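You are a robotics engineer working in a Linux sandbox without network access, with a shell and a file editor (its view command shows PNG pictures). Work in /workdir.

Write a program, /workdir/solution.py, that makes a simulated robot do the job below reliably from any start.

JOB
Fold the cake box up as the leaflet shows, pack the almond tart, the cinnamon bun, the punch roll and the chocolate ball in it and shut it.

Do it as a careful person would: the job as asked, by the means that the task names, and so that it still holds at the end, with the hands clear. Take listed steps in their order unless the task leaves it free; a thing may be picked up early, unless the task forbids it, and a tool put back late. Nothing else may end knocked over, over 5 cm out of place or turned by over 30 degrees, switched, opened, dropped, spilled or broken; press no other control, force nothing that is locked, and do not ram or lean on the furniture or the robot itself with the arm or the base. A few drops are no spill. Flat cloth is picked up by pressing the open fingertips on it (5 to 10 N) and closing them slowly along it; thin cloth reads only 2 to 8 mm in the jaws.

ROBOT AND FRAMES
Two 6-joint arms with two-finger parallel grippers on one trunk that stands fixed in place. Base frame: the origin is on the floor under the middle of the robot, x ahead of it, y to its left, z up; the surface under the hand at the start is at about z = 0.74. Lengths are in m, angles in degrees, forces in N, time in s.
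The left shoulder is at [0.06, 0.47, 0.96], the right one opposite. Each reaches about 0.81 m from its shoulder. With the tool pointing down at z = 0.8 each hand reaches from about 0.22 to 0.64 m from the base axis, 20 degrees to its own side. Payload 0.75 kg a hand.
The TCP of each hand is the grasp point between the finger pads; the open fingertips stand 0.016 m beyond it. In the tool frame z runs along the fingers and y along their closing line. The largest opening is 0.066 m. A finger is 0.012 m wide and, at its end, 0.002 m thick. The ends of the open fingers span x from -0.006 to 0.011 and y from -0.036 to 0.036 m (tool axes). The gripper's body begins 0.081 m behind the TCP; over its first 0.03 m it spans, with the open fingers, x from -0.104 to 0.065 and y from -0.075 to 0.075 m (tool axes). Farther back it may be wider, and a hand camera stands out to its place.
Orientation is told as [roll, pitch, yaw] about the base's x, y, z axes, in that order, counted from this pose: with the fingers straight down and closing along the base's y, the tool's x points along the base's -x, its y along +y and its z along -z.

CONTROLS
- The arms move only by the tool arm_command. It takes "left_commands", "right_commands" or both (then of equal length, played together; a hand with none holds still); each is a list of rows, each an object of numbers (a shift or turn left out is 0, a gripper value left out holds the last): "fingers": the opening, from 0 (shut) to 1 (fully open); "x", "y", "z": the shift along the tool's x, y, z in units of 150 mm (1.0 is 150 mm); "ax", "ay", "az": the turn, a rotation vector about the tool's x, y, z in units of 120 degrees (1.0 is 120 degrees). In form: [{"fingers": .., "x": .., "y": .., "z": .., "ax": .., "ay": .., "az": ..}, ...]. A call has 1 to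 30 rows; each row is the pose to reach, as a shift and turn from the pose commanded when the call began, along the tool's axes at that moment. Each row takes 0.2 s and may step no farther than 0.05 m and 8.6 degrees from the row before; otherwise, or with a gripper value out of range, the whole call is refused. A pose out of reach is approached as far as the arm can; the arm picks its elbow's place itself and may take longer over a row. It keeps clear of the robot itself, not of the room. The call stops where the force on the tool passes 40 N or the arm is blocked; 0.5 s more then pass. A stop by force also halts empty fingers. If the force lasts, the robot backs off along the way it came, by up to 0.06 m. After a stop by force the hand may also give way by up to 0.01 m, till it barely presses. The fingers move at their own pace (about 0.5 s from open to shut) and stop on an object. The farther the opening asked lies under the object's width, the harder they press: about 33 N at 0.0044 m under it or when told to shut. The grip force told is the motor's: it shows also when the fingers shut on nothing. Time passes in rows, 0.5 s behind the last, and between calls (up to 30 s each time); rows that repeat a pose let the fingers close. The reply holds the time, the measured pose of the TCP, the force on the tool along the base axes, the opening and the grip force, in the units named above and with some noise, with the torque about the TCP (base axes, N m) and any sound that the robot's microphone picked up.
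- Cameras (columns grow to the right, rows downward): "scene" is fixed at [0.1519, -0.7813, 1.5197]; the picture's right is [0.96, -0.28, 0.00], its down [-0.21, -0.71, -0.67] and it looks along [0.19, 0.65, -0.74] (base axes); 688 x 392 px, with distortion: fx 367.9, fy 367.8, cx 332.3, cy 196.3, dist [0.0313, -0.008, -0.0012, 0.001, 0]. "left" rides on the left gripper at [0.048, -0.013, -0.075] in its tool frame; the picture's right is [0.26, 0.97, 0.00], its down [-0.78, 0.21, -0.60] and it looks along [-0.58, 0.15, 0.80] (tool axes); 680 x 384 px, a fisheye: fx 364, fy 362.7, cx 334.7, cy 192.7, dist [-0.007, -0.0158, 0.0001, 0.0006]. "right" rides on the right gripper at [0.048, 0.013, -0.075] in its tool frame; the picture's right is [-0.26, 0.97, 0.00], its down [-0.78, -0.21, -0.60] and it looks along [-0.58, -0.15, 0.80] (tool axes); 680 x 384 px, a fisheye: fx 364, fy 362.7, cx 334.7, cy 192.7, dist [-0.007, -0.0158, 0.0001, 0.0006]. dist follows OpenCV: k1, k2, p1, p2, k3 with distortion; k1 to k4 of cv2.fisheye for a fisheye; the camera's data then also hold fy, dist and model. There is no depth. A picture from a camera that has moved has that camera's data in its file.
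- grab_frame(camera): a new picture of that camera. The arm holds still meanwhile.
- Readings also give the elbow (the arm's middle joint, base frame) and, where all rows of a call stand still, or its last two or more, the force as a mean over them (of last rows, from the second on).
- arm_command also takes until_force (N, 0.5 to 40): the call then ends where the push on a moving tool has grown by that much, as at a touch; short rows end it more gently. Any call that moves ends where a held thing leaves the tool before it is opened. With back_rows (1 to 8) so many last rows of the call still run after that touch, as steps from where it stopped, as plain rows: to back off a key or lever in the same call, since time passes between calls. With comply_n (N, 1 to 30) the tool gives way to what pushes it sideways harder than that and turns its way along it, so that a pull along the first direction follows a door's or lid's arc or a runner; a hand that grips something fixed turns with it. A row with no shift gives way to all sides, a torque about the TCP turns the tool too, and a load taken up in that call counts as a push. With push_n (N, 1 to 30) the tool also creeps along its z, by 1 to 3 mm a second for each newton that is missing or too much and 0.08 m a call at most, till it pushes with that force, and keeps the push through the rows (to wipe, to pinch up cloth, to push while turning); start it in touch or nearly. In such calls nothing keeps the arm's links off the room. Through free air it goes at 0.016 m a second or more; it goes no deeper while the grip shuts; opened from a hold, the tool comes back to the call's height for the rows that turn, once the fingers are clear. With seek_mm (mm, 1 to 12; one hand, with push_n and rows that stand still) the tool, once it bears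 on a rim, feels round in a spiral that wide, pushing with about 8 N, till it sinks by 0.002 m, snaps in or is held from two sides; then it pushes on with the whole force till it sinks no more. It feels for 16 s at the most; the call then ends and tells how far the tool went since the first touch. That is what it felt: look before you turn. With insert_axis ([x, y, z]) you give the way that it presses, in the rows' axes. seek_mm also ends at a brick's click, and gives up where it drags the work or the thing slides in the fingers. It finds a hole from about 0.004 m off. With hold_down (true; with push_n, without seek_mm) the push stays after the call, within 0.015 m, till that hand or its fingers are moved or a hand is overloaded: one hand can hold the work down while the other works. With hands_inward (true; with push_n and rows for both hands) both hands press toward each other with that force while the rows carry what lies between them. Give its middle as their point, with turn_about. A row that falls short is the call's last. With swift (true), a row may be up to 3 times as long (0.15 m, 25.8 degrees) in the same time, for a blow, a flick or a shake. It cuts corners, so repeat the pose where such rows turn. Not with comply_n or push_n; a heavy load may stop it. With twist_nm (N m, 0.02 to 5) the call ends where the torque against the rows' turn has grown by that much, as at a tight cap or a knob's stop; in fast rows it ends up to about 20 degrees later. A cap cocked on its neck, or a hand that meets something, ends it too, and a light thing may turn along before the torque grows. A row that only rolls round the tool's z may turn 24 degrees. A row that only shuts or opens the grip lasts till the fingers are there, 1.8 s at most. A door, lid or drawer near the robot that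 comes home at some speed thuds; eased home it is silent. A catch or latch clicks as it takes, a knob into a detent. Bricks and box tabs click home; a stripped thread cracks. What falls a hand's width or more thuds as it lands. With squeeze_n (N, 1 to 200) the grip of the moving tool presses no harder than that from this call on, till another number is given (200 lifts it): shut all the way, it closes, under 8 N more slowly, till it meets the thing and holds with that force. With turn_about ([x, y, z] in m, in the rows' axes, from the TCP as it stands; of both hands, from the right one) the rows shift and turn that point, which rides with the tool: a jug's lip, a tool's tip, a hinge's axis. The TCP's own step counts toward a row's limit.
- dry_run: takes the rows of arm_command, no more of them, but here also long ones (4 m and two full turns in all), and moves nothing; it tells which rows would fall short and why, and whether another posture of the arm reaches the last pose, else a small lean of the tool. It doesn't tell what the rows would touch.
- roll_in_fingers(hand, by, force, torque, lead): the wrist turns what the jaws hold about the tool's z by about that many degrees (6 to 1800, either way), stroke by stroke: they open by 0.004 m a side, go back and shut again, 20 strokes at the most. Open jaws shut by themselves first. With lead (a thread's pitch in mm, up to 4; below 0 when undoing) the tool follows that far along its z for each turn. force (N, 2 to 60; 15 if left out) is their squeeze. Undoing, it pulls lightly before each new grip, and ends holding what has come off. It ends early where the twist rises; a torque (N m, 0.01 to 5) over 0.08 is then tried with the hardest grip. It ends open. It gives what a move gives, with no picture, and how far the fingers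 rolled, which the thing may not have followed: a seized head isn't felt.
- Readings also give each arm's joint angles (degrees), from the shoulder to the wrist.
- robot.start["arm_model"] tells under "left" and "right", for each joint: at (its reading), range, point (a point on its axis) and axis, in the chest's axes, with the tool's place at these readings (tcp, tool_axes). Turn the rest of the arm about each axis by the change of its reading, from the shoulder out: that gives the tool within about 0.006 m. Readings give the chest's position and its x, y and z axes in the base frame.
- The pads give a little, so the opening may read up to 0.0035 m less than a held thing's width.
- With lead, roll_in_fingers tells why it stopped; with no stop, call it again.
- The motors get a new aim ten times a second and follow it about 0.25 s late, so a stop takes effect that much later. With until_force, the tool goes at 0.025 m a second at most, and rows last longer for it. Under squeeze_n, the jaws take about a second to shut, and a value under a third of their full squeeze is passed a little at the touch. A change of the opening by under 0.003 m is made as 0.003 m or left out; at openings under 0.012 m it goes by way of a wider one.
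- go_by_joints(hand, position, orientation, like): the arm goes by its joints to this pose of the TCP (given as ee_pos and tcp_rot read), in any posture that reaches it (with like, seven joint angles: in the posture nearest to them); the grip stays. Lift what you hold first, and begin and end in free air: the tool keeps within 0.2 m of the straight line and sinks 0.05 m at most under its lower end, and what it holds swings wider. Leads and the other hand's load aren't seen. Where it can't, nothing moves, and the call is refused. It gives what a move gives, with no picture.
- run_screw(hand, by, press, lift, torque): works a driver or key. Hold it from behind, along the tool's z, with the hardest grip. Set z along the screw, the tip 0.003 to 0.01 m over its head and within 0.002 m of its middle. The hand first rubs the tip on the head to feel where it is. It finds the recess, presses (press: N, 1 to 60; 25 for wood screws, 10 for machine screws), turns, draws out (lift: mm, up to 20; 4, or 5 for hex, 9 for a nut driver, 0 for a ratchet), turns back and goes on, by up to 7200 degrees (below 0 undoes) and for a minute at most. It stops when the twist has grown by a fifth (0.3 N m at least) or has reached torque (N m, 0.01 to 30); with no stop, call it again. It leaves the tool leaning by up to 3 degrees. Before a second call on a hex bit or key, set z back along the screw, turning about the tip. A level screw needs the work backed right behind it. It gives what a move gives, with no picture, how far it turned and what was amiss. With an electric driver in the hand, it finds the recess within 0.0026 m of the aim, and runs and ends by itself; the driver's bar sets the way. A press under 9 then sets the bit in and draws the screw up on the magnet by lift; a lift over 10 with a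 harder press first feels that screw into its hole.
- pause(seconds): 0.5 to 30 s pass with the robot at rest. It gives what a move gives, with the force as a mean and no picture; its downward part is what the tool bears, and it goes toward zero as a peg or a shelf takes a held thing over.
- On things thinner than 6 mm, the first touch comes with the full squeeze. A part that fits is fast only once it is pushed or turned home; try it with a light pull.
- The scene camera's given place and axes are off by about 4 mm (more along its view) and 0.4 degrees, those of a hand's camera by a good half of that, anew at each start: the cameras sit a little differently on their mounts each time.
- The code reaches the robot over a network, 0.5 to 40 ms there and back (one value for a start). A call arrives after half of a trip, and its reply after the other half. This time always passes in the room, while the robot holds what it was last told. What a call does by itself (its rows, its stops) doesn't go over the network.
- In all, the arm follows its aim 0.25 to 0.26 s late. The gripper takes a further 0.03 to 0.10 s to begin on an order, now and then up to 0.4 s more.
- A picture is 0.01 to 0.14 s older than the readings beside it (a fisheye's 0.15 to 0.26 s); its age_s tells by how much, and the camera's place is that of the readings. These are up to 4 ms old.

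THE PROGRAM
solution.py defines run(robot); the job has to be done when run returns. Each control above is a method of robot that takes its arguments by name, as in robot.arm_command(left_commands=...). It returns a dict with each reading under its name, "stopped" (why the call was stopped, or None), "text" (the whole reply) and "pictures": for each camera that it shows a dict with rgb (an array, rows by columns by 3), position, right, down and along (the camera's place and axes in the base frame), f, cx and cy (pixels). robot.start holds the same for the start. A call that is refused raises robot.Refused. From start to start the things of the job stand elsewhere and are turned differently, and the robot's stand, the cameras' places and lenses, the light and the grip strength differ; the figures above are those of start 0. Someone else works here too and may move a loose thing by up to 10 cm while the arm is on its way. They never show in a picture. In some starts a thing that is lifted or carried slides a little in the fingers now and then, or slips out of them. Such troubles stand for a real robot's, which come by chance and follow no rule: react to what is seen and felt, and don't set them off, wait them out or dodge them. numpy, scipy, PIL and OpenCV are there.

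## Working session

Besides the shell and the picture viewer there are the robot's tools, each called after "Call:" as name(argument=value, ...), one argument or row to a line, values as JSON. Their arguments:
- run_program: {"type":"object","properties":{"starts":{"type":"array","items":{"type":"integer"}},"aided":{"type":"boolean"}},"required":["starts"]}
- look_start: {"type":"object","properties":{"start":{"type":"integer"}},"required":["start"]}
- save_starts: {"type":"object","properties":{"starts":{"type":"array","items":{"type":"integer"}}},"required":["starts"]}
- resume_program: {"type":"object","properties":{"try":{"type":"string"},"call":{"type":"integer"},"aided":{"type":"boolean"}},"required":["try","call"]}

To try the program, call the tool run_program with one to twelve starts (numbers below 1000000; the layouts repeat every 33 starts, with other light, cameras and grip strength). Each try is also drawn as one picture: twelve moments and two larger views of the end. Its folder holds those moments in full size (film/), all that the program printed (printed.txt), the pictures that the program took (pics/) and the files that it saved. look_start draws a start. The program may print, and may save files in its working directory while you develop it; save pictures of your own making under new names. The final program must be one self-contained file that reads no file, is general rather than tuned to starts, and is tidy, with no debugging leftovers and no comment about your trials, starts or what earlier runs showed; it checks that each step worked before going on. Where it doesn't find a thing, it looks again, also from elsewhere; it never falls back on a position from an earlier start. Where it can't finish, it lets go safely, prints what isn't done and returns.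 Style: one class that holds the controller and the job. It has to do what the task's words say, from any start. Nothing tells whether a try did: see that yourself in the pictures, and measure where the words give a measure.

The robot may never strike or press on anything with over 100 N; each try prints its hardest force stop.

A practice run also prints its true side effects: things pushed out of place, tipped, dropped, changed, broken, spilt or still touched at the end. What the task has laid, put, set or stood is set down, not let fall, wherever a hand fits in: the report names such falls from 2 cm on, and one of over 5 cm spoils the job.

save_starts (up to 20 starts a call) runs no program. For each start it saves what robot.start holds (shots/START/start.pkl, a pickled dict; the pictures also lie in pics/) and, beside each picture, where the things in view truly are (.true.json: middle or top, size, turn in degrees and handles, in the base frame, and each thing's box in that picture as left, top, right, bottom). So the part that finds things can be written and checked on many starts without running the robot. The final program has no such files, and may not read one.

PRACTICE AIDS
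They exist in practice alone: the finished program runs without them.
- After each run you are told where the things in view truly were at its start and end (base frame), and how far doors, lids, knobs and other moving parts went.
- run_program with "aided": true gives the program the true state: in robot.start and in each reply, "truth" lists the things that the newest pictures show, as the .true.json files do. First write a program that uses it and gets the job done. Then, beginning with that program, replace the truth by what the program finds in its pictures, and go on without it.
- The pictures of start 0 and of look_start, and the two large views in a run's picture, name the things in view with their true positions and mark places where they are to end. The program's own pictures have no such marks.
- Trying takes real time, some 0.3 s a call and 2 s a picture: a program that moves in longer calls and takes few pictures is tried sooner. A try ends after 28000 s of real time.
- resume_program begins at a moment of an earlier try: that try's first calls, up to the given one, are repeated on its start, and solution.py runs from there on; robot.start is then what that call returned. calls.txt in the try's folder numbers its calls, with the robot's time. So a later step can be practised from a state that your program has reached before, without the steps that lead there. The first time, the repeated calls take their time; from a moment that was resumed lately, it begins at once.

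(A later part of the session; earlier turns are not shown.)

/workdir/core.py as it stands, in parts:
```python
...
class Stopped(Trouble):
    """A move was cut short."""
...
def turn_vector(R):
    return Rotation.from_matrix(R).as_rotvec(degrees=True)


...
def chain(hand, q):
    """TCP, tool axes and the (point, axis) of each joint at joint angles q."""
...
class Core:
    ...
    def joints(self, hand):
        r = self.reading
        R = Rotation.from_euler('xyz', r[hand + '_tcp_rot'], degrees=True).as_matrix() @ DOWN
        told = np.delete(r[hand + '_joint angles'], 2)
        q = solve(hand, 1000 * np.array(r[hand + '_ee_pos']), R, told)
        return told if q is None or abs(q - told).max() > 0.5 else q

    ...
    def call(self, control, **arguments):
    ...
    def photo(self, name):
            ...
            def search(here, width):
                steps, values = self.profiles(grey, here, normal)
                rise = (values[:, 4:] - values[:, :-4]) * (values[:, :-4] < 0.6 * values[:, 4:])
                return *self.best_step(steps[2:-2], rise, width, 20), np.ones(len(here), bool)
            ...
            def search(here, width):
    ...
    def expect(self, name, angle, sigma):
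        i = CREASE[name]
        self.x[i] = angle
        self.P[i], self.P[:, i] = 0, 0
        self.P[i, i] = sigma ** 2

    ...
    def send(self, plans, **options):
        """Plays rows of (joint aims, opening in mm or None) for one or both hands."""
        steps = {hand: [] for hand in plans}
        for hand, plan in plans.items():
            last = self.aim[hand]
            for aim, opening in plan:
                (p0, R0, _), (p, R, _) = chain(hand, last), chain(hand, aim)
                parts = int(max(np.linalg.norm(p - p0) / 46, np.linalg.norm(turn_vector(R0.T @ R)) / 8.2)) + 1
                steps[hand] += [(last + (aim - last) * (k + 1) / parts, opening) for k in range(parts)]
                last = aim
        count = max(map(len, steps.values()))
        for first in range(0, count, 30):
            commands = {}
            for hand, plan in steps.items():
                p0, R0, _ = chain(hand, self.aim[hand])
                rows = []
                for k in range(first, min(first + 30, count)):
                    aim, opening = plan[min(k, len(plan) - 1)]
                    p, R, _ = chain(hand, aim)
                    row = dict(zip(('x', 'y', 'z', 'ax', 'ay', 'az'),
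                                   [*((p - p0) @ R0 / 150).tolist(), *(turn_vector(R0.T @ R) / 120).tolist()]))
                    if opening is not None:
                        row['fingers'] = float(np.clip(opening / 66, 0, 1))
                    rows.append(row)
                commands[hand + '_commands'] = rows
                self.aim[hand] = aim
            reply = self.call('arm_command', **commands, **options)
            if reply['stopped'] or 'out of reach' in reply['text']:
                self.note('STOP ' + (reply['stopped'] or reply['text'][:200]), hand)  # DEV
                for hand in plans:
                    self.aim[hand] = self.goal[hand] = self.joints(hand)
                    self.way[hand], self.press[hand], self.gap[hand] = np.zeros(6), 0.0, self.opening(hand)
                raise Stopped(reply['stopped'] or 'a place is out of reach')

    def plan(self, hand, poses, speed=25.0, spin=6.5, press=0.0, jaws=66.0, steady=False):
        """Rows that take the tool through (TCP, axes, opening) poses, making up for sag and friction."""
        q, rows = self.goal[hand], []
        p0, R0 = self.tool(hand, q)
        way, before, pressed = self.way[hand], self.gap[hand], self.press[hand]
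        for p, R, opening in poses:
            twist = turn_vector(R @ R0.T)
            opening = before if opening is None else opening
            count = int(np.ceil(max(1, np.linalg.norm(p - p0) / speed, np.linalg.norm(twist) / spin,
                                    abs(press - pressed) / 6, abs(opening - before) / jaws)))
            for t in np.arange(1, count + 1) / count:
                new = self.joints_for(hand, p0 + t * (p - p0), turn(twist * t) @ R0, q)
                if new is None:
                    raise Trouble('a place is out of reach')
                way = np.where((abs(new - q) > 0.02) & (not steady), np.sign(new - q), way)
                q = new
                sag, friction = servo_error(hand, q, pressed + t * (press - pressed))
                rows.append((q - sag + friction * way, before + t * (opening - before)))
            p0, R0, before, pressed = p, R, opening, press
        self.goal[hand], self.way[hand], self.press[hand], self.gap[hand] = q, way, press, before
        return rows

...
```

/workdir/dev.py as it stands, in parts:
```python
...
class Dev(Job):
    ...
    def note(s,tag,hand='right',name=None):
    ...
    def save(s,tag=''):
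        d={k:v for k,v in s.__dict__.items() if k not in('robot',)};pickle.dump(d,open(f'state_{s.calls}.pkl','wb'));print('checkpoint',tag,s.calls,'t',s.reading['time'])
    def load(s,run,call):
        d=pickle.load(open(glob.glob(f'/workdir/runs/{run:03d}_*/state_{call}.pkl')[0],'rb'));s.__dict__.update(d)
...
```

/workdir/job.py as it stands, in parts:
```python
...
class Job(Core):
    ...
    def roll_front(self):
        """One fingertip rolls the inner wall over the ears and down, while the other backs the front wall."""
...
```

```bash
cd /workdir && cat job.py
```

```text
from contextlib import suppress
from core import *

# For each flap that is lifted off the table: the creases it turns by, its width, and where along it to work.
FLAPS = {'side+': (['side+'], 52.1, 0), 'side-': (['side-'], 52.1, 0), 'inner': (['top', 'inner'], 53.0, 0),
         'wing+': (['wing+'], 44.0, -15), 'wing-': (['wing-'], 44.0, 15), 'flap': (['flap'], 45.4, 0)}
DEPTH = 15.0  # of a pinch over a panel's edge


def family(name):
    """A panel and all that hang on it."""
    return [name] + [m for n in NAMES if PANELS[n][0] == name for m in family(n)]


def settled(angle):
    """Where a crease springs back to from a fold by this angle."""
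    return max(0.0, 0.57 * (angle - 11))


def arc(start, end, step):
    return np.linspace(start, end, int(abs(end - start) / step) + 2)[1:]


class Job(Core):
    # ---- the box's frame

    def at(self, point):
        R, t = panel_frames(self.x)['floor']
        return t - EZ + R @ np.array(point, float)

    def along(self, direction):
        return turn(EZ, self.x[BOX + 2]) @ np.array(direction, float)

    def angle(self, *creases):
        return sum(self.x[CREASE[name]] for name in creases)

    def grip(self, hand):
        return self.reading[hand + '_gripper_force']

    # ---- looking at the box

    def locate(self, hand, shift=5.0, yaw=2.0, guesses=({},), doubt=4.0):
        """Takes a picture and finds the box in it, starting from each guess of some creases' angles."""
        shot = self.photo(hand)
        find_edges = self.box_edges(shot)
        self.loosen(shift, yaw)
        x, P, fits = self.x, self.P, []
        for guess in guesses:
            self.x, self.P = x.copy(), P.copy()
            for name, angle in guess.items():
                self.expect(name, angle, doubt)
            prior = self.P.copy()
            free = [BOX, BOX + 1, BOX + 2] + [CREASE[name] for name in guess]
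            if len(guesses) > 1:
                self.fit(shot, find_edges, 5, free)
            fits.append((self.merit, self.x, prior))
        self.scores = [float(f[0]) for f in fits]  # DEV
        _, best, self.P = max(fits, key=lambda fit: fit[0])
        self.x = np.r_[x[:BOX], best[BOX:SHOT], x[SHOT:]]
        share = self.fit(shot, find_edges)
        self.seen(shot, share, guesses[0])  # DEV
        if share < 0.7:
            self.x, self.P = x, P
        return share >= 0.7

    def vantages(self, hand, target, R):
        """Takes the hand to one place after another from which its camera sees the target."""
        for height, spin in ((170, 0), (170, 90), (170, -90), (220, 40), (220, -40), (170, 180), (200, 135), (200, -135)):
            axes = turn(EZ, spin) @ R
            p = np.r_[(target + 0.3 * height * axes[:, 0])[:2], TABLE + height]
            if p[0] > 235 and abs(self.joints_for(hand, *self.leaned(hand, p, axes))[5]) < 170:
                with suppress(Stopped):
                    self.hover(hand, p, axes, height)
                    yield

    def inspect(self, target, R, shift=5.0, yaw=2.0, guesses=({},), doubt=4.0, hand='right'):
        """Finds the box in a picture of a place on it, or failing that from elsewhere."""
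        for k, _ in enumerate(self.vantages(hand, target, R)):
            if self.locate(hand, shift * (1 + k), yaw * (1 + k), guesses, doubt):
                return
        raise Trouble('the box is not found')

    # ---- simple moves

    def leaned(self, hand, p, R):
        """The pose, with the tool leaning toward the shoulder as far as is needed to reach it."""
        shoulder = np.array([60, -470 * SIDE[hand], 960])
        for lean in range(0, 50, 3):
            axes = turn(unit(np.cross(p - shoulder, EZ)), lean) @ R
            if np.linalg.norm(p - HAND * axes[:, 2] - shoulder) < 588:
                return p, axes
        raise Trouble('a place is out of reach')

    def hover(self, hand, p, R, height=110.0):
        """Rises clear of the box and goes over a place."""
        p0, R0 = self.tool(hand, self.goal[hand])
        if p0[2] < TABLE + 105 or self.gap[hand] < 66:
            above = self.leaned(hand, np.r_[p0[:2], max(p0[2], TABLE + 110)], R0)
            self.move(hand, [(*above, None), (*above, 66)], speed=40)
        q = self.joints_for(hand, *self.leaned(hand, np.r_[p[:2], TABLE + height], R))
        if abs(q - self.goal[hand]).max() > 0.5:
            self.jump(hand, q)

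    def park(self, hand):
        p0, R0 = self.tool(hand, self.goal.get(hand))
        if hand in self.goal and p0[2] < TABLE + 150:
            self.move(hand, [(*self.leaned(hand, np.r_[p0[:2], TABLE + 160], R0), None)])
        self.jump(hand, solve(hand, np.array([300, -400 * SIDE[hand], 1000.0]), DOWN))

    def upright(self, hand, p, across):
        """Axes of a tool that points down and closes along a direction, with the wrist turned least."""
        choices = [np.c_[np.cross(s * across, -EZ), s * across, -EZ] for s in (1, -1)]
        joints = [self.joints_for(hand, p, R) for R in choices]
        if joints[0] is None:
            raise Trouble('a place is out of reach')
        return choices[int(abs(joints[1][5]) < abs(joints[0][5]))]

    def drag(self, place, tolerance=12.0):
        """Slides the flat blank to (x, y) with the right hand's open fingertips pressed on its floor."""
        hand = 'right'
        for _ in range(5):
            way = np.r_[place - self.x[BOX:BOX + 2], 0]
            if np.linalg.norm(way) < tolerance:
                return
            R = self.upright(hand, self.at([0, 0, 30]), self.along(EY))
            p = self.at([0, 0, 3.4]) - R @ TIP
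            self.hover(hand, p, R)
            self.move(hand, [(p + 22 * EZ, R, 66), (p + 5 * EZ, R, 66)])
            self.move(hand, [(p, R, 66)], speed=3, press=16, wait=1)
            start = self.tool(hand)[0]
            self.move(hand, [(p + way + 5 * unit(way), R, 66)], speed=10, press=16, wait=1)
            p = self.tool(hand)[0]
            self.move(hand, [(p + 6 * EZ, R, 66)], speed=4)
            self.x[BOX:BOX + 2] += (p - start)[:2]
            self.inspect(p, R, 8, 3)
        raise Trouble('the blank does not slide to its place')

    # ---- folding flaps that lie flat

    def crease(self, name):
        """The point on the table under a flap's crease where it is worked, and the way out over the flap."""
        creases, _, offset = FLAPS[name]
        parent, _, axis, _ = PANELS[creases[0]]
        R, t = panel_frames(self.x)[parent]
        point = np.mean([PANELS[c][1] for c in creases], 0) + offset * np.array(axis)
        return np.r_[(t + R @ [*point, 0])[:2], TABLE], unit(np.cross(EZ, R @ [*axis, 0]))

    def straddle(self, hand, origin, out, outer=False):
        """Poses with the fingers closing along `out`: the inner (or outer) fingertip at (u, z), rolled inward."""
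        R0 = self.upright(hand, origin + 60 * EZ, out)
        side = np.sign(R0[:, 1] @ out) * (1 if outer else -1)

        def pose(u, z, roll, span, opening=None):
            rolled = turn(np.cross(out, EZ), roll) @ R0
            tip = origin + u * out + z * EZ
            return tip - rolled @ (TIP + [0, side * span / 2, 0]), rolled, span if opening is None else opening
        return pose

    def stance(self, name):
        """Poses with one fingertip `inset` behind a flap's crease and the other beyond the flap."""
        pose = self.straddle('right', *self.crease(name))
        return lambda inset, z, *rest: pose(-inset, z + 3.4, *rest)

    def softness(self, hand):
        """How far a newton lifts the tool."""
        q = self.goal[hand]
        return chain(hand, q + servo_error(hand, q, 1)[0] - servo_error(hand, q)[0])[0][2] - chain(hand, q)[0][2]

    def bear_down(self, hand, pose, force):
        """Comes down onto a pose and presses there until the arm reads this force."""
        self.move(hand, [pose], speed=3, press=0.8 * force, wait=1)
        for _ in range(3):
            missing = force - self.reading[hand + '_contact_force'][2]
            if abs(missing) < 2.5:
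                break
            self.move(hand, [pose], press=min(self.press[hand] + 1.2 * missing, 55), steady=True, wait=1)

    def push(self, hand, pose, force, tolerance=1.5):
        """Goes to a pose against a springy load of about this force, pressing more or less until it is there."""
        self.move(hand, [pose], speed=6, spin=4, jaws=4, press=force, wait=1)
        for _ in range(3):
            high = self.tool(hand)[0][2] - pose[0][2]
            if abs(high) < tolerance or self.press[hand] > force + 12:
                return
            self.move(hand, [pose], press=self.press[hand] + np.clip(high / self.softness(hand), -5, 5), steady=True, wait=1)

    def set_tips(self, pose, inset, span, force, drop):
        """Sets the inner fingertip on the card and the outer one `drop` lower; returns the roll for that."""
        asked = 0.7 * drop
        roll = -np.degrees(asked / span)
        self.move('right', [pose(inset, 25, roll, span), pose(inset, 4, roll, span)])
        self.trim('right')
        self.bear_down('right', pose(inset, 0, roll, span), force)
        for _ in range(3):
            tilt = self.tool('right')[1][2, 1] * np.sign(pose(inset, 0, -10, span)[1][2, 1])
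            missing = drop - tilt * self.opening('right')
            if missing < 0.25 or asked > drop + 0.6:
                break
            asked += missing + 0.1
            roll = -np.degrees(asked / span)
            self.pressed(pose(inset, 0, roll, span), wait=1)
        return roll

    def pressed(self, pose, force=None, **options):
        """Moves the right hand on while it presses, easing or adding to the press toward a force."""
        missing = 0 if force is None else np.clip(force - self.reading['right_contact_force'][2], -14, 3)
        self.move('right', [pose], press=self.press['right'] + missing, steady=True, **options)

    def take_off(self, hand, opening):
        """Eases the press, opens the fingers about the lower one and draws them away along their length."""
        for _ in range(3):
            p, R = self.tool(hand)
            p = p + 3 * EZ + R[:, 1] * np.clip(R[2, 1] / 0.4, -1, 1) * max(opening - self.opening(hand), 0) / 2
            with suppress(Stopped):
                away = self.leaned(hand, p + 25 * EZ - 50 * R[:, 2], R)
                return self.move(hand, [(p, R, opening), (p, R, opening), (*away, opening)])
        raise Trouble('a hand is stuck')

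    def straighten(self, hand):
        """Opens the fingers and turns the hand upright, both about the lower fingertip, and then lifts it."""
        for _ in range(3):
            p, R = self.tool(hand)
            low = -np.clip(R[2, 1] / 0.15, -1, 1)
            tip = p + R @ (TIP + [0, low * self.opening(hand) / 2, 0]) + 4 * EZ
            upright = turn(0.8 * np.degrees(np.cross(R[:, 2], -EZ))) @ R
            poses = [(tip + rise * EZ - axes @ (TIP + [0, low * 33, 0]), axes, 66)
                     for rise, axes in ((0, R), (0, R), (3, upright), (60, upright))]
            with suppress(Stopped):
                return self.move(hand, poses[:3] + [(*self.leaned(hand, *poses[3][:2]), 66)])
        raise Trouble('a hand is stuck')

    def follow_tips(self, name):
        """Takes the crease to lie just beyond the inner fingertip, which drags the blank a little."""
        p, R = self.tool('right')
        crease, out = self.crease(name)
        tip = min((p + R @ (TIP + [0, s * self.opening('right') / 2, 0]) - crease) @ out for s in (1, -1))
        self.x[BOX:BOX + 2] += (tip + 6) * out[:2]

    def roll_up(self, pose, inset, span, squeeze):
        """Rolls the hand about its inner fingertip, so that the outer one lifts the edge that it bears on."""
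        for roll, force in ((14, 23), (29, 20), (45, 18)):
            if roll > 20 and self.grip('right') < 7:
                squeeze -= 3.1
            self.pressed(pose(inset, 0, roll, span - roll / 15, squeeze), force, spin=4)
            self.note('rolled', name=self.doing)  # DEV

    def roll_back(self, pose, inset):
        self.pressed(pose(inset, 0, 45, 66), wait=1)
        self.pressed(pose(inset, 0, 12, 66), 10)

    def prise(self, name, attempt):
        """Lifts a flat flap: its edge is squeezed toward a fingertip behind the crease, and the hand rolls."""
        width, inset = FLAPS[name][1], 7.5
        self.hover('right', *self.stance(name)(inset, 0, 0, 55)[:2], 70)
        self.locate('right', 1, 0.3)
        pose = self.stance(name)
        roll = self.set_tips(pose, inset, width + inset + 4, 27, (1.6, 2.0, 1.2)[attempt % 3])
        self.note('down', name=name)  # DEV
        span, squeeze = width + inset - 1.5, width + inset - 3.5
        for _ in range(3):
            self.pressed(pose(inset, 0, roll, span, squeeze), wait=1)
            self.note('squeeze', name=name)  # DEV
            missing = 9.5 - self.grip('right')
            if abs(missing) < 2.5:
                break
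            if abs(missing) < 8:
                self.pressed(pose(inset, 0, roll, span, squeeze + 5), wait=1)
            squeeze -= 0.37 * missing
        self.roll_up(pose, inset, span, squeeze)
        self.roll_back(pose, inset)

    def lever(self, name):
        """Folds a flap whose edge stands off the table: closes on it as far as it gives way, then rolls."""
        creases, width, _ = FLAPS[name]
        pose, inset, angle = self.stance(name), 9, self.angle(*creases)
        self.hover('right', *pose(inset, 0, 0, 55)[:2])
        span = width * np.cos(np.radians(angle)) + inset
        self.set_tips(pose, inset, min(66, span + 6), 24, 0)
        self.note('down', name=name)  # DEV
        span += 1
        while span > 0.66 * width + inset and self.grip('right') < 5:
            span -= 3.2
            self.pressed(pose(inset, 0, 0, span + 0.5, span), wait=1)
            self.note('closed', name=name)  # DEV
        if self.grip('right') >= 5:
            self.roll_up(pose, inset, self.opening('right'), span)
            return self.roll_back(pose, inset)
        self.pressed(pose(inset, 0, 0, inset + 3), jaws=3.5, wait=1)
        self.note('slid', name=name)  # DEV
        for roll, force in ((22, 22), (45, 19), (3, 19)):
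            self.pressed(pose(inset, 0, roll, inset + 3 - roll / 15), force)
            self.note('rolled', name=name)  # DEV
        self.pressed(pose(inset, 0, 0, 45), jaws=10)

    def lift_flap(self, name):
        creases, width, _ = FLAPS[name]
        self.doing = name  # DEV
        angles, failed = [self.angle(*creases)], 0
        for _ in range(10):
            guesses = [{crease: angle / len(creases) for crease in creases} for angle in angles]
            self.inspect(*self.stance(name)(7, 0, 0, 55)[:2], guesses=guesses, doubt=6 / len(creases))
            angle, angles = self.angle(*creases), range(0, 73, 12)
            if angle > 52:
                return
            with suppress(Stopped):
                if angle < 9:
                    failed += 1
                    self.prise(name, failed - 1)
                else:
                    self.lever(name)
            self.follow_tips(name)
            self.straighten('right')
        raise Trouble(f'the {name} does not come up')

    # ---- folding flaps that stand

    def held(self, hand, name, spot, toward, end):
        """Poses of a hand that pinches a panel at a spot, with its fingers along `toward`.

        Their share runs from 0, the box as it is, to 1, with the entries of the state that `end` gives as (from, to).
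        """
        x, z = self.x.copy(), np.r_[toward, 0.0]

        def grasp(sign):
            def pose(share, back=0.0, opening=0.0, lift=0.0, lag=0.0):
                for i, (first, last) in end.items():
                    x[i] = first + share * (last - first)
                R, t = panel_frames(x)[name]
                # With lag the hand turns back about the outer fingertip, and opens to leave the edge room.
                axes = R @ turn([*PANELS[name][2], 0], -lag) @ np.c_[np.cross(sign * EZ, z), sign * EZ, z]
                gap = lag and 5 + DEPTH * np.sin(np.radians(lag))
                tip = t + R @ (np.r_[spot, -1 if lag else 0] - back * z) + lift * EZ
                return tip - axes @ (TIP - [0, sign * gap / 2, 0]), axes, opening + gap
            return pose

        def twist(pose):
            joints = [self.joints_for(hand, *pose(share)[:2]) for share in np.linspace(0, 1, 8)]
            return np.inf if any(q is None for q in joints) else abs(np.unwrap([q[5] for q in joints], period=360)).max()
        best = min(grasp(1), grasp(-1), key=twist)
        if twist(best) > 172:
            raise Trouble('a place is out of reach')
        return best

    def pinch(self, hand, pose, gap):
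        self.hover(hand, *pose(0, 60)[:2])
        self.move(hand, [pose(0, 40, gap), pose(0, 0, gap)])
        self.trim(hand, 1.5, 2)
        self.move(hand, [pose(0)], wait=2, squeeze_n=200)
        self.note('pinched', hand)  # DEV
        if not 0.35 < self.opening(hand) < 9:
            raise Stopped('the fingers have not got the card')

    def bend(self, name, spot, toward, start, most, gap, deepest=None, press=0.0):
        """Pinches a standing panel and turns it past upright, so that it springs back to about upright.

        Where the table stops the hand, the outer fingertip alone presses the panel on to `deepest`.
        """
        turned = self.held('right', name, spot, toward, {CREASE[name]: (start, most)})

        def pose(angle, **options):
            return turned((angle - start) / (most - start), **options)
        with suppress(Stopped):
            self.pinch('right', turned, gap)
            self.move('right', [pose(angle) for angle in arc(start, most, 6.2)], spin=7, press=press)
            self.note('bent')  # DEV
            if deepest:
                self.move('right', [pose(most + 4, lag=12)], press=12, jaws=3)
                self.note('slack')  # DEV
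                self.push('right', pose(deepest, lag=deepest - most + 26), 25)
                self.note(f'flat {self.press["right"]:.0f}')  # DEV
                self.move('right', [pose(most + 4, lag=12)], speed=6, spin=5, press=10, jaws=3)
                self.move('right', [pose(most - 3)], press=press, wait=1)
                self.note('again')  # DEV
            self.move('right', [pose(angle) for angle in arc(most - 3, settled(deepest or most), 6.2)], spin=7, press=press)
        self.take_off('right', 24)

    def fold_wall(self, name, deepest=160, least=82):
        """Folds a side, a wing or the lid's flap up from flat."""
        _, point, axis, _ = PANELS[name]
        out = np.array([-axis[1], axis[0]])
        spot = point + FLAPS[name][2] * np.array(axis) + (FLAPS[name][1] - DEPTH) * out
        self.lift_flap(name)
        for attempt in range(4):
            self.bend(name, spot, -out, max(self.angle(name), 77), 145, 44, deepest + 3 * attempt, 3)
            guesses = [{name: angle, **dict.fromkeys(family(name)[1:], ears)} for angle, ears in ((87, -25), (72, 0))]
            self.inspect(*self.stance(name)(7, 0, 0, 55)[:2], guesses=guesses, doubt=8)
            if self.angle(name) > least:
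                return
        raise Trouble(f'the {name} does not stay up')

    def fold_ear(self, name):
        """Turns an ear or heel of a standing side inward."""
        side, (x, y) = PANELS[name][:2]
        for _ in range(5):
            p = self.at(np.sign([x, y, 0]) * [60, 100, 0])
            guesses = [{name: angle} for angle in (-40, -15, 15, 50, 80)]
            self.inspect(p, self.upright('right', p + 100 * EZ, self.along(EY)), 8, 4, guesses, 10)
            if self.angle(name) > 62:
                return
            self.bend(name, np.sign([x, y]) * [119.5, 120], (-np.sign(x), 0), max(self.angle(name), -15), 162, 50, press=7)
        raise Trouble(f'the {name} does not stay in')

    def carry(self, place, name='side-'):
        """Takes the box by a standing side to (x, y, yaw)."""
        hand, s, stands = 'right', 1 if name == 'side+' else -1, max(self.angle(name), 82)
        origin = self.x[BOX:BOX + 3].copy()
        place = np.r_[place[:2], origin[2] + wrap(place[2] - origin[2])]
        end = {BOX + i: (origin[i], place[i]) for i in range(3)}
        pose = self.held(hand, name, (119 * s, 0), (-s, 0), {**end, CREASE[name]: (stands, stands)})
        with suppress(Stopped):
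            self.pinch(hand, pose, 40)
            self.move(hand, [pose(share, lift=3) for share in np.linspace(0, 1, 4)] + [pose(1)], speed=15, spin=4, wait=1)
            self.x[BOX:BOX + 3] = place
            self.note('carried')  # DEV
        self.take_off(hand, 24)
        self.survey()

    def survey(self, **options):
        p = self.at([0, 0, 0])
        self.inspect(p, self.upright('right', p + 100 * EZ, self.along(EX)), **options)

    # ---- the front wall

    def hold_floor(self):
        """Presses the box's floor with the right hand, which leans back to leave room for the left."""
        R = turn(self.along(EX), -35) @ np.c_[self.along(-EY), self.along(-EX), -EZ]
        p = self.at([0, 22, 5]) - R @ TIP
        self.hover('right', p, R, 130)
        self.move('right', [(p + 20 * EZ, R, 66), (p + 5 * EZ, R, 66)])
        self.bear_down('right', (p, R, 66), 20)

    def raise_front(self):
        """Lifts the front wall by the inner wall, which leaves both of them standing off the table."""
        fold = self.angle('top', 'inner')
        end = {CREASE['front']: (self.angle('front'), 80), CREASE['top']: (fold / 2, 6), CREASE['inner']: (fold / 2, 6)}
        pose = self.held('left', 'inner', (0, -176), (0, 1), end)
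        self.pinch('left', pose, 36)
        self.move('left', [pose(share) for share in arc(0, 1, 0.1)], wait=1)
        self.note('raised', 'left')  # DEV
        self.move('left', [pose(share) for share in arc(1, 0.5, 0.1)])
        self.take_off('left', 30)
        self.note('off', 'left')  # DEV

    def roll_front(self):
        """One fingertip rolls the inner wall over the ears and down, while the other backs the front wall."""
        origin, out, x = self.at([0, -87.1, 0]), self.along(-EY), self.x.copy()
        straddle = self.straddle('left', origin, out)

        def pose(front, fold, back=0.0, shut=False):
            x[[CREASE['front'], CREASE['top'], CREASE['inner']]] = front, fold / 2, fold / 2
            R, t = panel_frames(x)['inner']
            tip = t + R @ [0, -169, -1 - back] - origin
            lean = min(48, 180 - front - fold / 2)
            slope, wall = np.radians([lean, front])
            span = ((tip[2] - 1) * np.cos(wall) - tip @ out * np.sin(wall) + 2.5) / np.sin(wall + slope)
            span = max(span, 36) if front < 70 else span
            return straddle(tip @ out, tip[2], -lean, span, 0 if shut else span)
        start = self.angle('front'), self.angle('top', 'inner')
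        self.hover('left', *pose(*start, 25)[:2], 130)
        self.move('left', [pose(*start, 25)])
        for front, fold, force in ((*start, 0), (60, 60, 2), (80, 66, 3), (88, 76, 5), (89, 100, 9), (89, 125, 9),
                                   (89, 150, 7), (89, 172, 3)):
            self.push('left', pose(front, fold), force)
            self.note(f'sleeve {front:.0f} {fold:.0f} press {self.press["left"]:.0f}', 'left')  # DEV
        self.move('left', [pose(90, 180, shut=True)], wait=2)
        self.note('shut', 'left')  # DEV
        self.take_off('left', 30)
        self.note('off', 'left')  # DEV
```

```bash
cd /workdir && cat dev.py && cat solution.py && cat mont.py && cat lay.py && ls
```

```text
from job import *
import pickle,os,glob,time
np.set_printoptions(precision=1,suppress=True,linewidth=220)
TN={'front':'front wall','top':'wall top','inner':'inner wall','back':'back wall','lid':'lid','flap':'lid flap','side+':'right side','side-':'left side','ear+':'right front ear','ear-':'left front ear','heel+':'right back ear','heel-':'left back ear','wing+':'right lid wing','wing-':'left lid wing'}
class Dev(Job):
    def T(s): return {t['name']:t for t in getattr(s,'reply',s.reading).get('truth',[])}
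    def true_angles(s):
        T=s.T();return {k:T['cake box '+v]['now'] for k,v in TN.items() if 'cake box '+v in T}
    def true_x(s):
        T=s.T();x=s.x.copy()
        for k,v in s.true_angles().items(): x[CREASE[k]]=v
        F=panel_frames(np.r_[np.zeros(BOX+3),x[BOX+3:]]);a=[];b=[]
        PV={'side+':(83.5,0),'side-':(-83.5,0),'front':(0,-87.1),'back':(0,87.1),'lid':(0,139.3),'top':(0,-139.2),'flap':(0,307)}
        for k,v in PV.items():
            t=T.get('cake box '+TN[k])
            if t: R,o=F[k];a.append((R@[*v,0]+o)[:2]);b.append(1000*np.array(t['pivot'][:2]))
        if 'cake box' in T: a.append([0,0]);b.append(1000*np.array(T['cake box']['centre'][:2]))
        if len(a)<2: return x
        a=np.array(a)@[1,1j];b=np.array(b)@[1,1j]
        r=((b-b.mean())*np.conj(a-a.mean())).sum();r/=abs(r);o=b.mean()-r*a.mean()
        x[BOX:BOX+3]=[o.real,o.imag,x[BOX+2]+wrap(np.degrees(np.angle(r))-x[BOX+2])];return x
    def track(s): s.x=s.true_x()
    def note(s,tag,hand='right',name=None):
        x=s.true_x();p,Rt=s.tool(hand);op=s.opening(hand);r=s.reading;a=s.true_angles();F=np.array(r[hand+'_contact_force'])
        tips=[p+Rt@(TIP+[0,k*op/2,0]) for k in (1,-1)];extra=[l for l in r['text'].split('\n') if 'sound' in l or 'hear' in l]
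        if name in FLAPS:
            cr=FLAPS[name][0];parent,_,ax,_=PANELS[cr[0]];R,t=panel_frames(x)[parent];c=t+R@[*np.mean([PANELS[k][1] for k in cr],0),0];u=unit(np.cross(EZ,R@[*ax,0.]))
            tips=sorted([(round(float((v-c)@u),1),round(float(v[2]-TABLE),1)) for v in tips])
            print(f'[{s.calls}] {name} {tag}: in {tips[0]} out {tips[1]} op {op:.1f} g {s.grip(hand)} F {F@u:.0f},{F[2]:.0f} |',*[a.get(n) for n in (['front']+cr if name=='inner' else cr)],*extra)
        else:
            R,t=panel_frames(x)['floor'];b=s.T().get('cake box',{})
            print(f'[{s.calls}] {tag}: tips',*[(v-t)@R+EZ for v in tips],f'op {op:.1f} g {s.grip(hand)} F',np.round(F@R),'| box',x[BOX:BOX+3],b.get('tilt',''),{k:round(v) for k,v in a.items() if (k in name if name else abs(v)>2)},*extra)
    def seen(s,shot,share,creases=()):
        x=s.true_x();a=s.true_angles()
        print(f'[{s.calls}] see {shot["name"]} {share:.2f} box',s.x[BOX:BOX+3],'err',(s.x-x)[BOX:BOX+3],{k:(round(s.angle(k)),round(a.get(k,-99))) for k in CREASE if k in creases or abs(s.angle(k)-a.get(k,s.angle(k)))>3},s.scores if len(getattr(s,'scores',[]))>1 else '')
        s.draw(shot)
    def draw(s,shot,tag=''):
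        im=(255*(shot['rgb'][...,::-1]/255.)**0.8).astype(np.uint8);im=cv2.resize(im,None,fx=2,fy=2,interpolation=cv2.INTER_CUBIC)
        here,n,off,found=s.debug
        for u,v,o,f in zip(here,n,off,found):
            cv2.circle(im,tuple(np.int32(u*2+.5)),3,(0,200,0) if f and abs(o)<1.5 else (0,0,255) if f else (255,0,0),-1)
        cv2.putText(im,str(s.calls),(5,40),0,1.4,(0,255,0),3)
        cv2.imwrite(f'fit_{s.calls:04d}{tag}.jpg',im)
    def photo(s,name):
        shot=super().photo(name);pickle.dump((shot,s.x.copy(),s.P.copy(),s.true_x(),s.T()),open(f'shot_{s.calls:04d}.pkl','wb'));return shot
    def save(s,tag=''):
        d={k:v for k,v in s.__dict__.items() if k not in('robot',)};pickle.dump(d,open(f'state_{s.calls}.pkl','wb'));print('checkpoint',tag,s.calls,'t',s.reading['time'])
    def load(s,run,call):
        d=pickle.load(open(glob.glob(f'/workdir/runs/{run:03d}_*/state_{call}.pkl')[0],'rb'));s.__dict__.update(d)
    def start(s):
        b=s.T()['cake box'];s.x[BOX:BOX+3]=[b['centre'][0]*1000,b['centre'][1]*1000,b['yaw']%360]
        for h in HANDS: s.park(h)
        sh=s.photo('scene');s.seen(sh,s.fit_box(sh))
        for h in ('right','left'):
            for k,(Y,z,yaw,tilt) in enumerate([(40,200,0,(0,10)),(-30,130,-50,(15,0)),(-80,110,50,(-15,-10)),(60,150,100,(0,-20)),(-100,120,-95,(0,0)),(0,120,0,(10,25))] if h=='right' else [(-230,200,90,(-15,0)),(-200,130,40,(-25,0)),(-200,110,-10,(-30,-10)),(-230,130,130,(-10,0)),(-170,120,-60,(-35,0))]):
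                R=turn([tilt[0],tilt[1],0])@turn(EZ,yaw)@DOWN;q=s.joints_for(h,s.at([10 if h=='right' else 60,Y,z]),R)
                if q is None or q[1]>66 or abs(q[5])>170: print('skip',k);continue
                s.jump(h,q);sh=s.photo(h)
                if k<2: a=s.fit_fingers(sh)
                s.seen(sh,s.fit_box(sh))
            print(s.x[ARM[h]:ARM[h]+15]);s.park(h)
import sys;sys.path.insert(0,'/workdir')
from dev import *
def run(robot):
    s=Dev(robot);s.load(42,257);s.merit=0
    for k in ('ear+','ear-','heel+','heel-'): s.expect(k,-25,12)
    s.fold_ear('ear+');s.fold_ear('ear-');s.save()
    s.lift_flap('inner');s.save()
    s.carry(np.array([335,-135,180.]));s.save()
    s.hold_floor();s.note('hold');s.save()
    s.raise_front();s.save()
    s.expect('front',36,3);s.expect('top',21,3);s.expect('inner',21,3)
    s.roll_front();s.photo('scene');s.photo('left');s.save()
import cv2,glob,sys,numpy as np,os
def mont(ims,cols,out,scale=1):
    ims=[cv2.resize(i,None,fx=scale,fy=scale,interpolation=cv2.INTER_AREA if scale<1 else cv2.INTER_CUBIC) for i in ims]
    H=max(i.shape[0] for i in ims);W=max(i.shape[1] for i in ims)
    ims=[cv2.copyMakeBorder(i,0,H-i.shape[0],0,W-i.shape[1],0) for i in ims]
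    while len(ims)%cols: ims.append(ims[0]*0)
    cv2.imwrite(out,np.vstack([np.hstack(ims[i:i+cols]) for i in range(0,len(ims),cols)]))
if __name__=='__main__':
    # mont.py RUN pattern|fit cols scale [slice]
    run=glob.glob(f'runs/{int(sys.argv[1]):03d}_*')[0]; pat=sys.argv[2] if len(sys.argv)>2 else ''
    f=sorted(glob.glob(f'{run}/fit_*.jpg')) if pat=='fit' else [x for x in sorted(glob.glob(f'{run}/pics/*{pat}*.png'),key=lambda x:int(os.path.basename(x).split('_')[0])) if '/000_' not in x]
    if len(sys.argv)>5: f=eval('f['+sys.argv[5]+']') if ':' in sys.argv[5] else [x for x in f if any(int(k)==int(os.path.basename(x).replace('fit_','')[:4].split('_')[0]) for k in sys.argv[5].split(','))]
    ims=[]
    for x in f:
        i=cv2.imread(x)
        if pat!='fit': i=(255*(i/255.)**0.75).astype(np.uint8); cv2.putText(i,os.path.basename(x)[:-4],(5,20),0,0.7,(0,255,0),2)
        ims.append(i)
    mont(ims,int(sys.argv[3]) if len(sys.argv)>3 else 3,'v/a.png',float(sys.argv[4]) if len(sys.argv)>4 else 1)
import json,glob,numpy as np,cv2
from core import *
def things(k):
    T={}
    for f in glob.glob(f'shots/{k}/pics/*.true.json'):
        for t in json.load(open(f))['things']: T[t['name']]=t
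    return T
if __name__=='__main__':
  ims=[]
  for k in range(33):
    T=things(k);im=np.full((300,200,3),255,np.uint8)
    P=lambda p:(int(p[0]/4.5),int(120-p[1]/4.5))
    b=T.get('cake box')
    if b:
        x=np.zeros(SIZE);x[BOX:BOX+3]=[b['centre'][0]*1000,b['centre'][1]*1000,b['yaw']];F=panel_frames(x)
        for n in NAMES: cv2.polylines(im,[np.int32([P(F[n][0]@[*c,0]+F[n][1]) for c in PANELS[n][3]])],True,(0,100,200))
    for n,t in T.items():
        if n in('almond tart','cinnamon bun','punch roll','chocolate ball'): cv2.circle(im,P(np.array(t['centre'])*1000),6,(0,0,255),-1)
        elif 'leaflet' in n or not n.startswith('cake'):
            if 'centre' not in t: continue
            c=np.array(t['centre'])*1000;R=turn(EZ,t['yaw']);sx,sy=np.array(t['size'][:2])*500
            cv2.polylines(im,[np.int32([P(c+R@[a*sx,d*sy,0]) for a,d in((1,1),(1,-1),(-1,-1),(-1,1))])],True,(0,150,0) if 'leaflet' in n else (255,0,255))
    for s in(1,-1): cv2.circle(im,P((60,470*s)),int(600/4.5),(200,150,150))
    cv2.line(im,P((180,600)),P((180,-600)),(0,0,0));cv2.putText(im,str(k),(2,14),0,.5,(0,0,0));cv2.rectangle(im,(0,0),(199,299),(0,0,0))
    ims.append(im)
  from mont import mont
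  mont(ims,9,'v/a.png')
__pycache__
cal.pkl
cal1.py
cal2.py
cal3.py
core.py
core_old.py
dev.py
dev_old.py
fing.py
fing2.py
fing3.py
fing4.py
job.py
kin.py
lay.py
lib.py
mont.py
mosaic.py
pics
plat.py
rect.py
runs
shots
show.py
solution.py
start0
tab.py
tab2.py
v
vis0.py
```

```bash
cd /workdir && tail -40 runs/044_start28/printed.txt | cut -c1-330; grep -n "STOP" runs/044_start28/printed.txt | cut -c1-400; tail -5 runs/044_start28/calls.txt | cut -c1-400; sed -n 312,313p runs/044_start28/calls.txt | cut -c1-600
```

```text
[410] inner rolled: in (-6.0, 3.0) out (4.5, 3.7) op 10.5 g 0.0 F -0,12 | -0.0 2.8 84.8
[416] see right 0.71 box [ 355.9 -265.7  187.7] err [-2.6 -0.1 -0.3] {'top': (33, 1), 'inner': (34, 68), 'ear+': (79, 74), 'heel-': (-26, -20)} [55.0, 38.0, 56.0, 45.0, 49.0, 99.0, 123.0]
checkpoint  416 t 499.8
[421] pinched: tips [-82.3   1.   36.4] [-83.1   1.   36.4] op 0.8 g 28.3 F [-0.  0.  0.] | box [ 354.7 -264.8  187.6] 0 {'inner': 68, 'side+': 89, 'side-': 91, 'ear+': 74, 'ear-': 75, 'heel+': -37, 'heel-': -20}
[422] carried: tips [-81.9   1.3  36.3] [-82.7   1.3  36.3] op 0.8 g 29.1 F [1. 1. 3.] | box [ 335.2 -134.   180. ] 0 {'inner': 68, 'side+': 89, 'side-': 92, 'ear+': 74, 'ear-': 75, 'heel+': -37, 'heel-': -20}
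[427] see right 0.78 box [ 334.7 -132.9  179.8] err [-0.5  1.  -0.1] {'inner': (35, 68), 'ear+': (79, 74)} 
checkpoint  427 t 515.2
[431] hold: tips [-34.   22.1   6.5] [31.9 22.1  5.9] op 65.9 g 0.4 F [ 3.  5. 20.] | box [ 335.8 -133.4  179.9] 0 {'inner': 68, 'side+': 89, 'side-': 91, 'ear+': 74, 'ear-': 75, 'heel+': -37, 'heel-': -20}
checkpoint  431 t 521.7
[436] pinched: tips [   2.8 -157.    32.2] [   2.8 -156.3   32.5] op 0.8 g 29.2 F [-6.  6. -0.] | box [ 336.2 -133.2  179.8] 0 {'inner': 66, 'side+': 89, 'side-': 91, 'ear+': 74, 'ear-': 75, 'heel+': -37, 'heel-': -20}
[437] raised: tips [  1.7 -98.   89.6] [  1.7 -97.2  89.6] op 0.8 g 29.2 F [  9. -16.   0.] | box [ 336.4 -133.2  179.7] 0 {'front': 78, 'top': -2, 'inner': 17, 'side+': 84, 'side-': 80, 'ear+': 88, 'ear-': 87, 'heel+': -37, 'heel-': -20}
[439] off: tips [   1.9 -152.9  148. ] [   2.1 -123.4  153.2] op 30.0 g 0.1 F [ 0.  1. -4.] | box [ 336.4 -133.2  179.7] 0 {'front': 36, 'inner': 43, 'side+': 84, 'side-': 80, 'ear+': 82, 'ear-': 76, 'heel+': -37, 'heel-': -20}
checkpoint  439 t 533.9
[443] sleeve 36 42 press 0: tips [   1.3 -162.6   32.7] [   1.  -138.4   59.6] op 36.2 g 0.1 F [ 4. -6.  2.] | box [ 336.4 -133.   179.8] 0 {'front': 36, 'inner': 49, 'side+': 84, 'side-': 80, 'ear+': 82, 'ear-': 76, 'heel+': -37, 'heel-': -20}
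[446] sleeve 60 60 press -2: tips [  -0.8 -124.3   45.9] [  -1.1 -100.2   72.9] op 36.2 g 0.1 F [-1. -0.  2.] | box [ 336.4 -133.   179.8] 0 {'front': 59, 'top': 2, 'inner': 70, 'side+': 84, 'side-': 80, 'ear+': 85, 'ear-': 82, 'heel+': -37, 'heel-': -20}
[450] sleeve 80 66 press -2: tips [  -0.7 -100.3   43.2] [ -1.  -75.8  70.1] op 36.5 g 0.5 F [ 5. -7.  1.] | box [ 336.4 -133.1  179.8] 0 {'front': 74, 'top': 4, 'inner': 80, 'side+': 84, 'side-': 80, 'ear+': 87, 'ear-': 86, 'heel+': -37, 'heel-': -20}
[451] sleeve 88 76 press 5: tips [ -1.3 -92.7  33.9] [ -1.8 -65.2  64.3] op 41.0 g 1.3 F [ 4. -8.  5.] | box [ 336.4 -133.1  179.8] 0 {'front': 82, 'top': 4, 'inner': 86, 'side+': 84, 'side-': 80, 'ear+': 88, 'ear-': 90, 'heel+': -37, 'heel-': -20}
[455] sleeve 89 100 press -1: tips [  1.4 -90.7  24.9] [  0.9 -60.4  51. ] op 40.0 g 0.1 F [ 2. -4.  2.] | box [ 336.4 -132.9  179.8] 0 {'front': 85, 'top': 6, 'inner': 105, 'side+': 86, 'side-': 86, 'ear+': 89, 'ear-': 89, 'heel+': -37, 'heel-': -20}
[459] sleeve 89 125 press 1: tips [  2.1 -91.   24.3] [  2.  -63.2  39.2] op 31.6 g 0.6 F [ 3. -3.  2.] | box [ 336.6 -133.   179.8] 0 {'front': 89, 'top': 8, 'inner': 124, 'side+': 87, 'side-': 87, 'ear+': 90, 'ear-': 90, 'heel+': -37, 'heel-': -20}
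[460] STOP stopped in row 5 (left hand): the held thing left the tool; the commanded pose is now the measured one: tips [  1.8 -88.6  29. ] [  1.8 -68.6  34.8] op 20.8 g 2.7 F [-2.  4.  1.] | box [ 336.6 -133.   179.8] 0 {'front': 90, 'top': 16, 'inner': 130, 'side+': 87, 'side-': 87, 'ear+': 90, 'ear-': 90, 'heel+': -37, 'heel-
Traceback (most recent call last):
  File "solution.py", line 12, in run
    s.roll_front();s.photo('scene');s.photo('left');s.save()
    ~~~~~~~~~~~~^^
  File "/workdir/job.py", line 463, in roll_front
    self.push('left', pose(front, fold), force)
    ~~~~~~~~~^^^^^^^^^^^^^^^^^^^^^^^^^^^^^^^^^^
  File "/workdir/job.py", line 180, in push
    self.move(hand, [pose], speed=6, spin=4, jaws=4, press=force, wait=1)
    ~~~~~~~~~^^^^^^^^^^^^^^^^^^^^^^^^^^^^^^^^^^^^^^^^^^^^^^^^^^^^^^^^^^^^
  File "/workdir/core.py", line 507, in move
    self.send({hand: rows + rows[-1:] * wait}, **options)
    ~~~~~~~~~^^^^^^^^^^^^^^^^^^^^^^^^^^^^^^^^^^^^^^^^^^^^
  File "/workdir/core.py", line 481, in send
    raise Stopped(reply['stopped'] or 'a place is out of reach')
core.Stopped: stopped in row 5 (left hand): the held thing left the tool; the commanded pose is now the measured one
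16:[312] STOP time: 378.3
27:[329] STOP time: 396.5
82:[460] STOP stopped in row 5 (left hand): the held thing left the tool; the commanded pose is now the measured one: tips [  1.8 -88.6  29. ] [  1.8 -68.6  34.8] op 20.8 g 2.7 F [-2.  4.  1.] | box [ 336.6 -133.   179.8] 0 {'front': 90, 'top': 16, 'inner': 130, 'side+': 87, 'side-': 87, 'ear+': 90, 'ear-': 90, 'heel+': -37, 'heel-': -20}
456 556.4 s arm_command
457 557.3 s arm_command
458 558.2 s arm_command
459 559.1 s arm_command
460 561.0 s arm_command
312 378.3 s arm_command
313 380.0 s arm_command
```

```bash
cd /workdir && python3 - <<'E'
s=open('core.py').read()
a=s.index("        count = max(map(len, steps.values()))")
b=s.index("    def plan(self")
s=s[:a]+'''        count = max(map(len, steps.values()))
        for first in range(0, count, 30):
            commands = {}
            for hand, plan in steps.items():
                p0, R0, _ = chain(hand, self.aim[hand])
                rows = []
                for k in range(first, min(first + 30, count)):
                    aim, opening = plan[min(k, len(plan) - 1)]
                    p, R, _ = chain(hand, aim)
                    row = dict(zip(('x', 'y', 'z', 'ax', 'ay', 'az'),
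                                   [*((p - p0) @ R0 / 150).tolist(), *(turn_vector(R0.T @ R) / 120).tolist()]))
                    if opening is not None:
                        row['fingers'] = float(np.clip(opening / 66, 0, 1))
                    rows.append(row)
                commands[hand + '_commands'] = rows
                self.aim[hand] = aim
            reply = self.call('arm_command', **commands, **options)
            stopped = reply['stopped']
            for line in reply['text'].split('\\n'):  # DEV
                if 'reach' in line: print('REACH', self.calls, line)  # DEV
            if not stopped:
                continue
            self.note('STOP ' + stopped, hand)  # DEV
            for hand in plans:
                self.aim[hand] = self.joints(hand)
            row = re.search(r'row (\\d+)', stopped)
            if row and 'left the tool' in stopped:
                done = first + int(row.group(1)) - 1
                return self.send({hand: plan[min(done, len(plan) - 1):] for hand, plan in steps.items()}, **options)
            for hand in plans:
                self.goal[hand] = self.aim[hand]
                self.way[hand], self.press[hand], self.gap[hand] = np.zeros(6), 0.0, self.opening(hand)
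            raise Stopped(stopped)

'''+s[b:]
s=s.replace("import cv2\n","import re\n\nimport cv2\n",1)
open('core.py','w').write(s)
s=open('job.py').read()
s=s.replace("""(60, 60, 2), (80, 66, 3), (88, 76, 5), (89, 100, 9), (89, 125, 9),
                                   (89, 150, 7), (89, 172, 3)):""","""(60, 60, 0), (80, 66, 0), (88, 76, 1), (89, 100, 1), (89, 125, 2),
                                   (89, 150, 2), (89, 172, 2)):""")
open('job.py','w').write(s)
E
cat > solution.py <<'E'
import sys;sys.path.insert(0,'/workdir')
from dev import *
def run(robot):
    s=Dev(robot);s.load(44,439)
    s.expect('front',36,3);s.expect('top',21,3);s.expect('inner',21,3)
    s.roll_front();s.photo('scene');s.photo('left');s.save()
E
```

```text
(no output)
```

Call:
resume_program(
  try="044_start28",
  call=439,
  aided=true,
)

```text
start 28: the program ran to its end; ended at 571 s after 31 calls; force stops 0; side effects: none; picture: runs/045_start28/film.png
truly, at the start (base frame, m): cake box middle [0.349, -0.249, 0.741], turned 167.0 degrees; almond tart middle [0.412, 0.036, 0.752], turned 81.0 degrees; cake box inside top [0.349, -0.25, 0.742], turned 167.0 degrees; cinnamon bun middle [0.583, 0.078, 0.753], turned -101.0 degrees; punch roll middle [0.266, 0.167, 0.752], turned 53.0 degrees; chocolate ball middle [0.298, 0.084, 0.756], turned -142.0 degrees; cake box right side middle [0.242, -0.225, 0.741], turned to -0.0 degrees (shut 90.0, open 0.0); cake box front wall middle [0.374, -0.138, 0.741], turned to -0.0 degrees (shut 90.0, open 0.0); cake box back wall middle [0.324, -0.359, 0.741], turned to -0.0 degrees (shut 90.0, open 0.0); cake box left side middle [0.456, -0.273, 0.741], turned to -0.0 degrees (shut 90.0, open 0.0); cake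 box right front ear middle [0.267, -0.113, 0.741], turned to -0.0 degrees (shut 90.0, open 0.0); cake box inner wall middle [0.386, -0.083, 0.741], turned to -0.0 degrees (shut 90.0, open 0.0); cake box wall top middle [0.38, -0.111, 0.741], turned to -0.0 degrees (shut 90.0, open 0.0); cake box right back ear middle [0.218, -0.334, 0.741], turned to 0.0 degrees (shut 90.0, open 0.0); cake box left front ear middle [0.481, -0.162, 0.741], turned to -0.0 degrees (shut 90.0, open 0.0); cake box left back ear middle [0.431, -0.382, 0.741], turned to 0.0 degrees (shut 90.0, open 0.0)
truly, at the end (base frame, m): cake box middle [0.339, -0.133, 0.741], turned 179.0 degrees; almond tart middle [0.413, 0.05, 0.752], turned 73.0 degrees; cake box inside top [0.339, -0.134, 0.742], turned 179.0 degrees; cinnamon bun middle [0.583, 0.078, 0.753], turned -101.0 degrees; punch roll middle [0.266, 0.167, 0.752], turned 53.0 degrees; chocolate ball middle [0.298, 0.084, 0.756], turned -142.0 degrees; cake box back wall middle [0.337, -0.246, 0.741], turned to -0.0 degrees (shut 90.0, open 0.0); cake box inner wall middle [0.34, -0.033, 0.8], turned to 72.0 degrees (shut 90.0, open 0.0); cake box left side middle [0.423, -0.134, 0.767], turned to 88.0 degrees (shut 90.0, open 0.0); cake box right side middle [0.254, -0.131, 0.767], turned to 88.0 degrees (shut 90.0, open 0.0); cake box wall top middle [0.34, -0.012, 0.784], turned to 23.7 degrees (shut 90.0, open 0.0); cake box left back ear middle [0.431, -0.245, 0.766], turned to -19.7 degrees (shut 90.0, open 0.0); cake box right back ear middle [0.236, -0.238, 0.766], turned to -36.6 degrees (shut 90.0, open 0.0); cake box front wall middle [0.34, -0.029, 0.761], turned to 51.4 degrees (shut 90.0, open 0.0); cake box left front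 ear middle [0.395, -0.047, 0.768], turned to 86.4 degrees (shut 90.0, open 0.0); cake box right front ear middle [0.285, -0.045, 0.768], turned to 86.4 degrees (shut 90.0, open 0.0)
truly, parts that move: cake box right side turns from 90 (shut) to 0 (open) degrees: -0 at the start, -0 to 89.1 on the way, 88 at the end; cake box front wall turns from 90 (shut) to 0 (open) degrees: -0 at the start, -1.6 to 91.2 on the way, 51.4 at the end; cake box back wall turns from 90 (shut) to 0 (open) degrees: -0 at the start, -0.6 to 1.3 on the way, -0 at the end; cake box left side turns from 90 (shut) to 0 (open) degrees: -0 at the start, -0 to 91.5 on the way, 88 at the end; cake box right front ear turns from 90 (shut) to 0 (open) degrees: -0 at the start, -34.5 to 160.4 on the way, 86.4 at the end; cake box inner wall turns from 90 (shut) to 0 (open) degrees: -0 at the start, -0.1 to 127.4 on the way, 72 at the end; cake box wall top turns from 90 (shut) to 0 (open) degrees: -0 at the start, -2.7 to 52.4 on the way, 23.7 at the end; cake box right back ear turns from 90 (shut) to 0 (open) degrees: 0 at the start, -36.9 to 0 on the way, -36.6 at the end
ed in row 3 (left hand): the held thing left the tool; the commanded pose is now the measured one: tips [ -1.9 -88.2  31.5] [ -2.3 -58.8  57.5] op 39.2 g 1.0 F [-1.  1.  1.] | box [ 336.4 -133.   179.8] 0 {'front': 91, 'top': 5, 'inner': 90, 'side+': 84, 'side-': 83, 'ear+': 99, 'ear-': 97, 'heel+': -37, 'heel-': -20}
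[451] sleeve 89 100 press 13: tips [ -0.6 -90.3  30.5] [ -1.  -61.5  56.1] op 38.6 g 0.4 F [-1.  2.  2.] | box [ 336.8 -135.   179.3] 0 {'front': 88, 'top': 5, 'inner': 96, 'side+': 84, 'side-': 83, 'ear+': 89, 'ear-': 89, 'heel+': -37, 'heel-': -20}
[455] sleeve 89 125 press 17: tips [  1.3 -91.1  32.3] [  1.1 -63.7  47.4] op 31.3 g 1.3 F [ 2. -4.  6.] | box [ 337.2 -135.   179.4] 0 {'front': 90, 'top': 8, 'inner': 111, 'side+': 84, 'side-': 84, 'ear+': 90, 'ear-': 90, 'heel+': -37, 'heel-': -20}
[459] STOP stopped in row 2 (left hand): the held thing left the tool; the commanded pose is now the measured one: tips [  0.9 -88.6  33.8] [  1.  -67.4  40. ] op 22.1 g 5.9 F [-2.  3.  0.] | box [ 336.8 -133.   180. ] 0 {'front': 90, 'top': 12, 'inner': 124, 'side+': 86, 'side-': 86, 'ear+': 90, 'ear-': 90, 'heel+': -37, 'heel-': -20}
[460] sleeve 89 150 press 17: tips [  1.5 -88.8  33.8] [  1.4 -68.1  39.9] op 21.6 g 4.7 F [ 1. -4.  4.] | box [ 337.4 -132.5  179.7] 0 {'front': 90, 'top': 13, 'inner': 125, 'side+': 86, 'side-': 86, 'ear+': 90, 'ear-': 90, 'heel+': -37, 'heel-': -20}
[464] STOP stopped in row 2 (left hand): the held thing left the tool; the commanded pose is now the measured one: tips [  1.  -88.6  33.7] [  0.9 -78.2  34.7] op 10.5 g 3.9 F [-2.  3.  1.] | box [ 338.6 -133.8  179.7] 0 {'front': 90, 'top': 40, 'inner': 127, 'side+': 88, 'side-': 88, 'ear+': 90, 'ear-': 90, 'heel+': -37, 'heel-': -20}
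[465] sleeve 89 172 press 17: tips [  1.  -88.6  32.5] [  1.  -78.3  33.5] op 10.3 g 5.0 F [-6.  7.  5.] | box [ 338.6 -134.1  179.7] 0 {'front': 90, 'top': 41, 'inner': 127, 'side+': 88, 'side-': 88, 'ear+': 90, 'ear-': 90, 'heel+': -37, 'heel-': -20}
[466] shut: tips [  1.6 -87.8  36.3] [  1.5 -82.7  36.3] op 5.1 g 29.4 F [  9. -18.  -1.] | box [ 337.8 -133.1  179.3] 1 {'front': 90, 'top': 52, 'inner': 127, 'side+': 88, 'side-': 88, 'ear+': 90, 'ear-': 90, 'heel+': -37, 'heel-': -20}
[467] off: tips [ -0.2 -96.3 129.4] [ -0.5 -66.3 131.6] op 30.0 g 0.0 F [-1.  1. -4.] | box [ 338.7 -132.6  179.2] 0 {'front': 51, 'top': 24, 'inner': 72, 'side+': 88, 'side-': 88, 'ear+': 86, 'ear-': 86, 'heel+': -37, 'heel-': -20}
checkpoint  470 t 571.3
```

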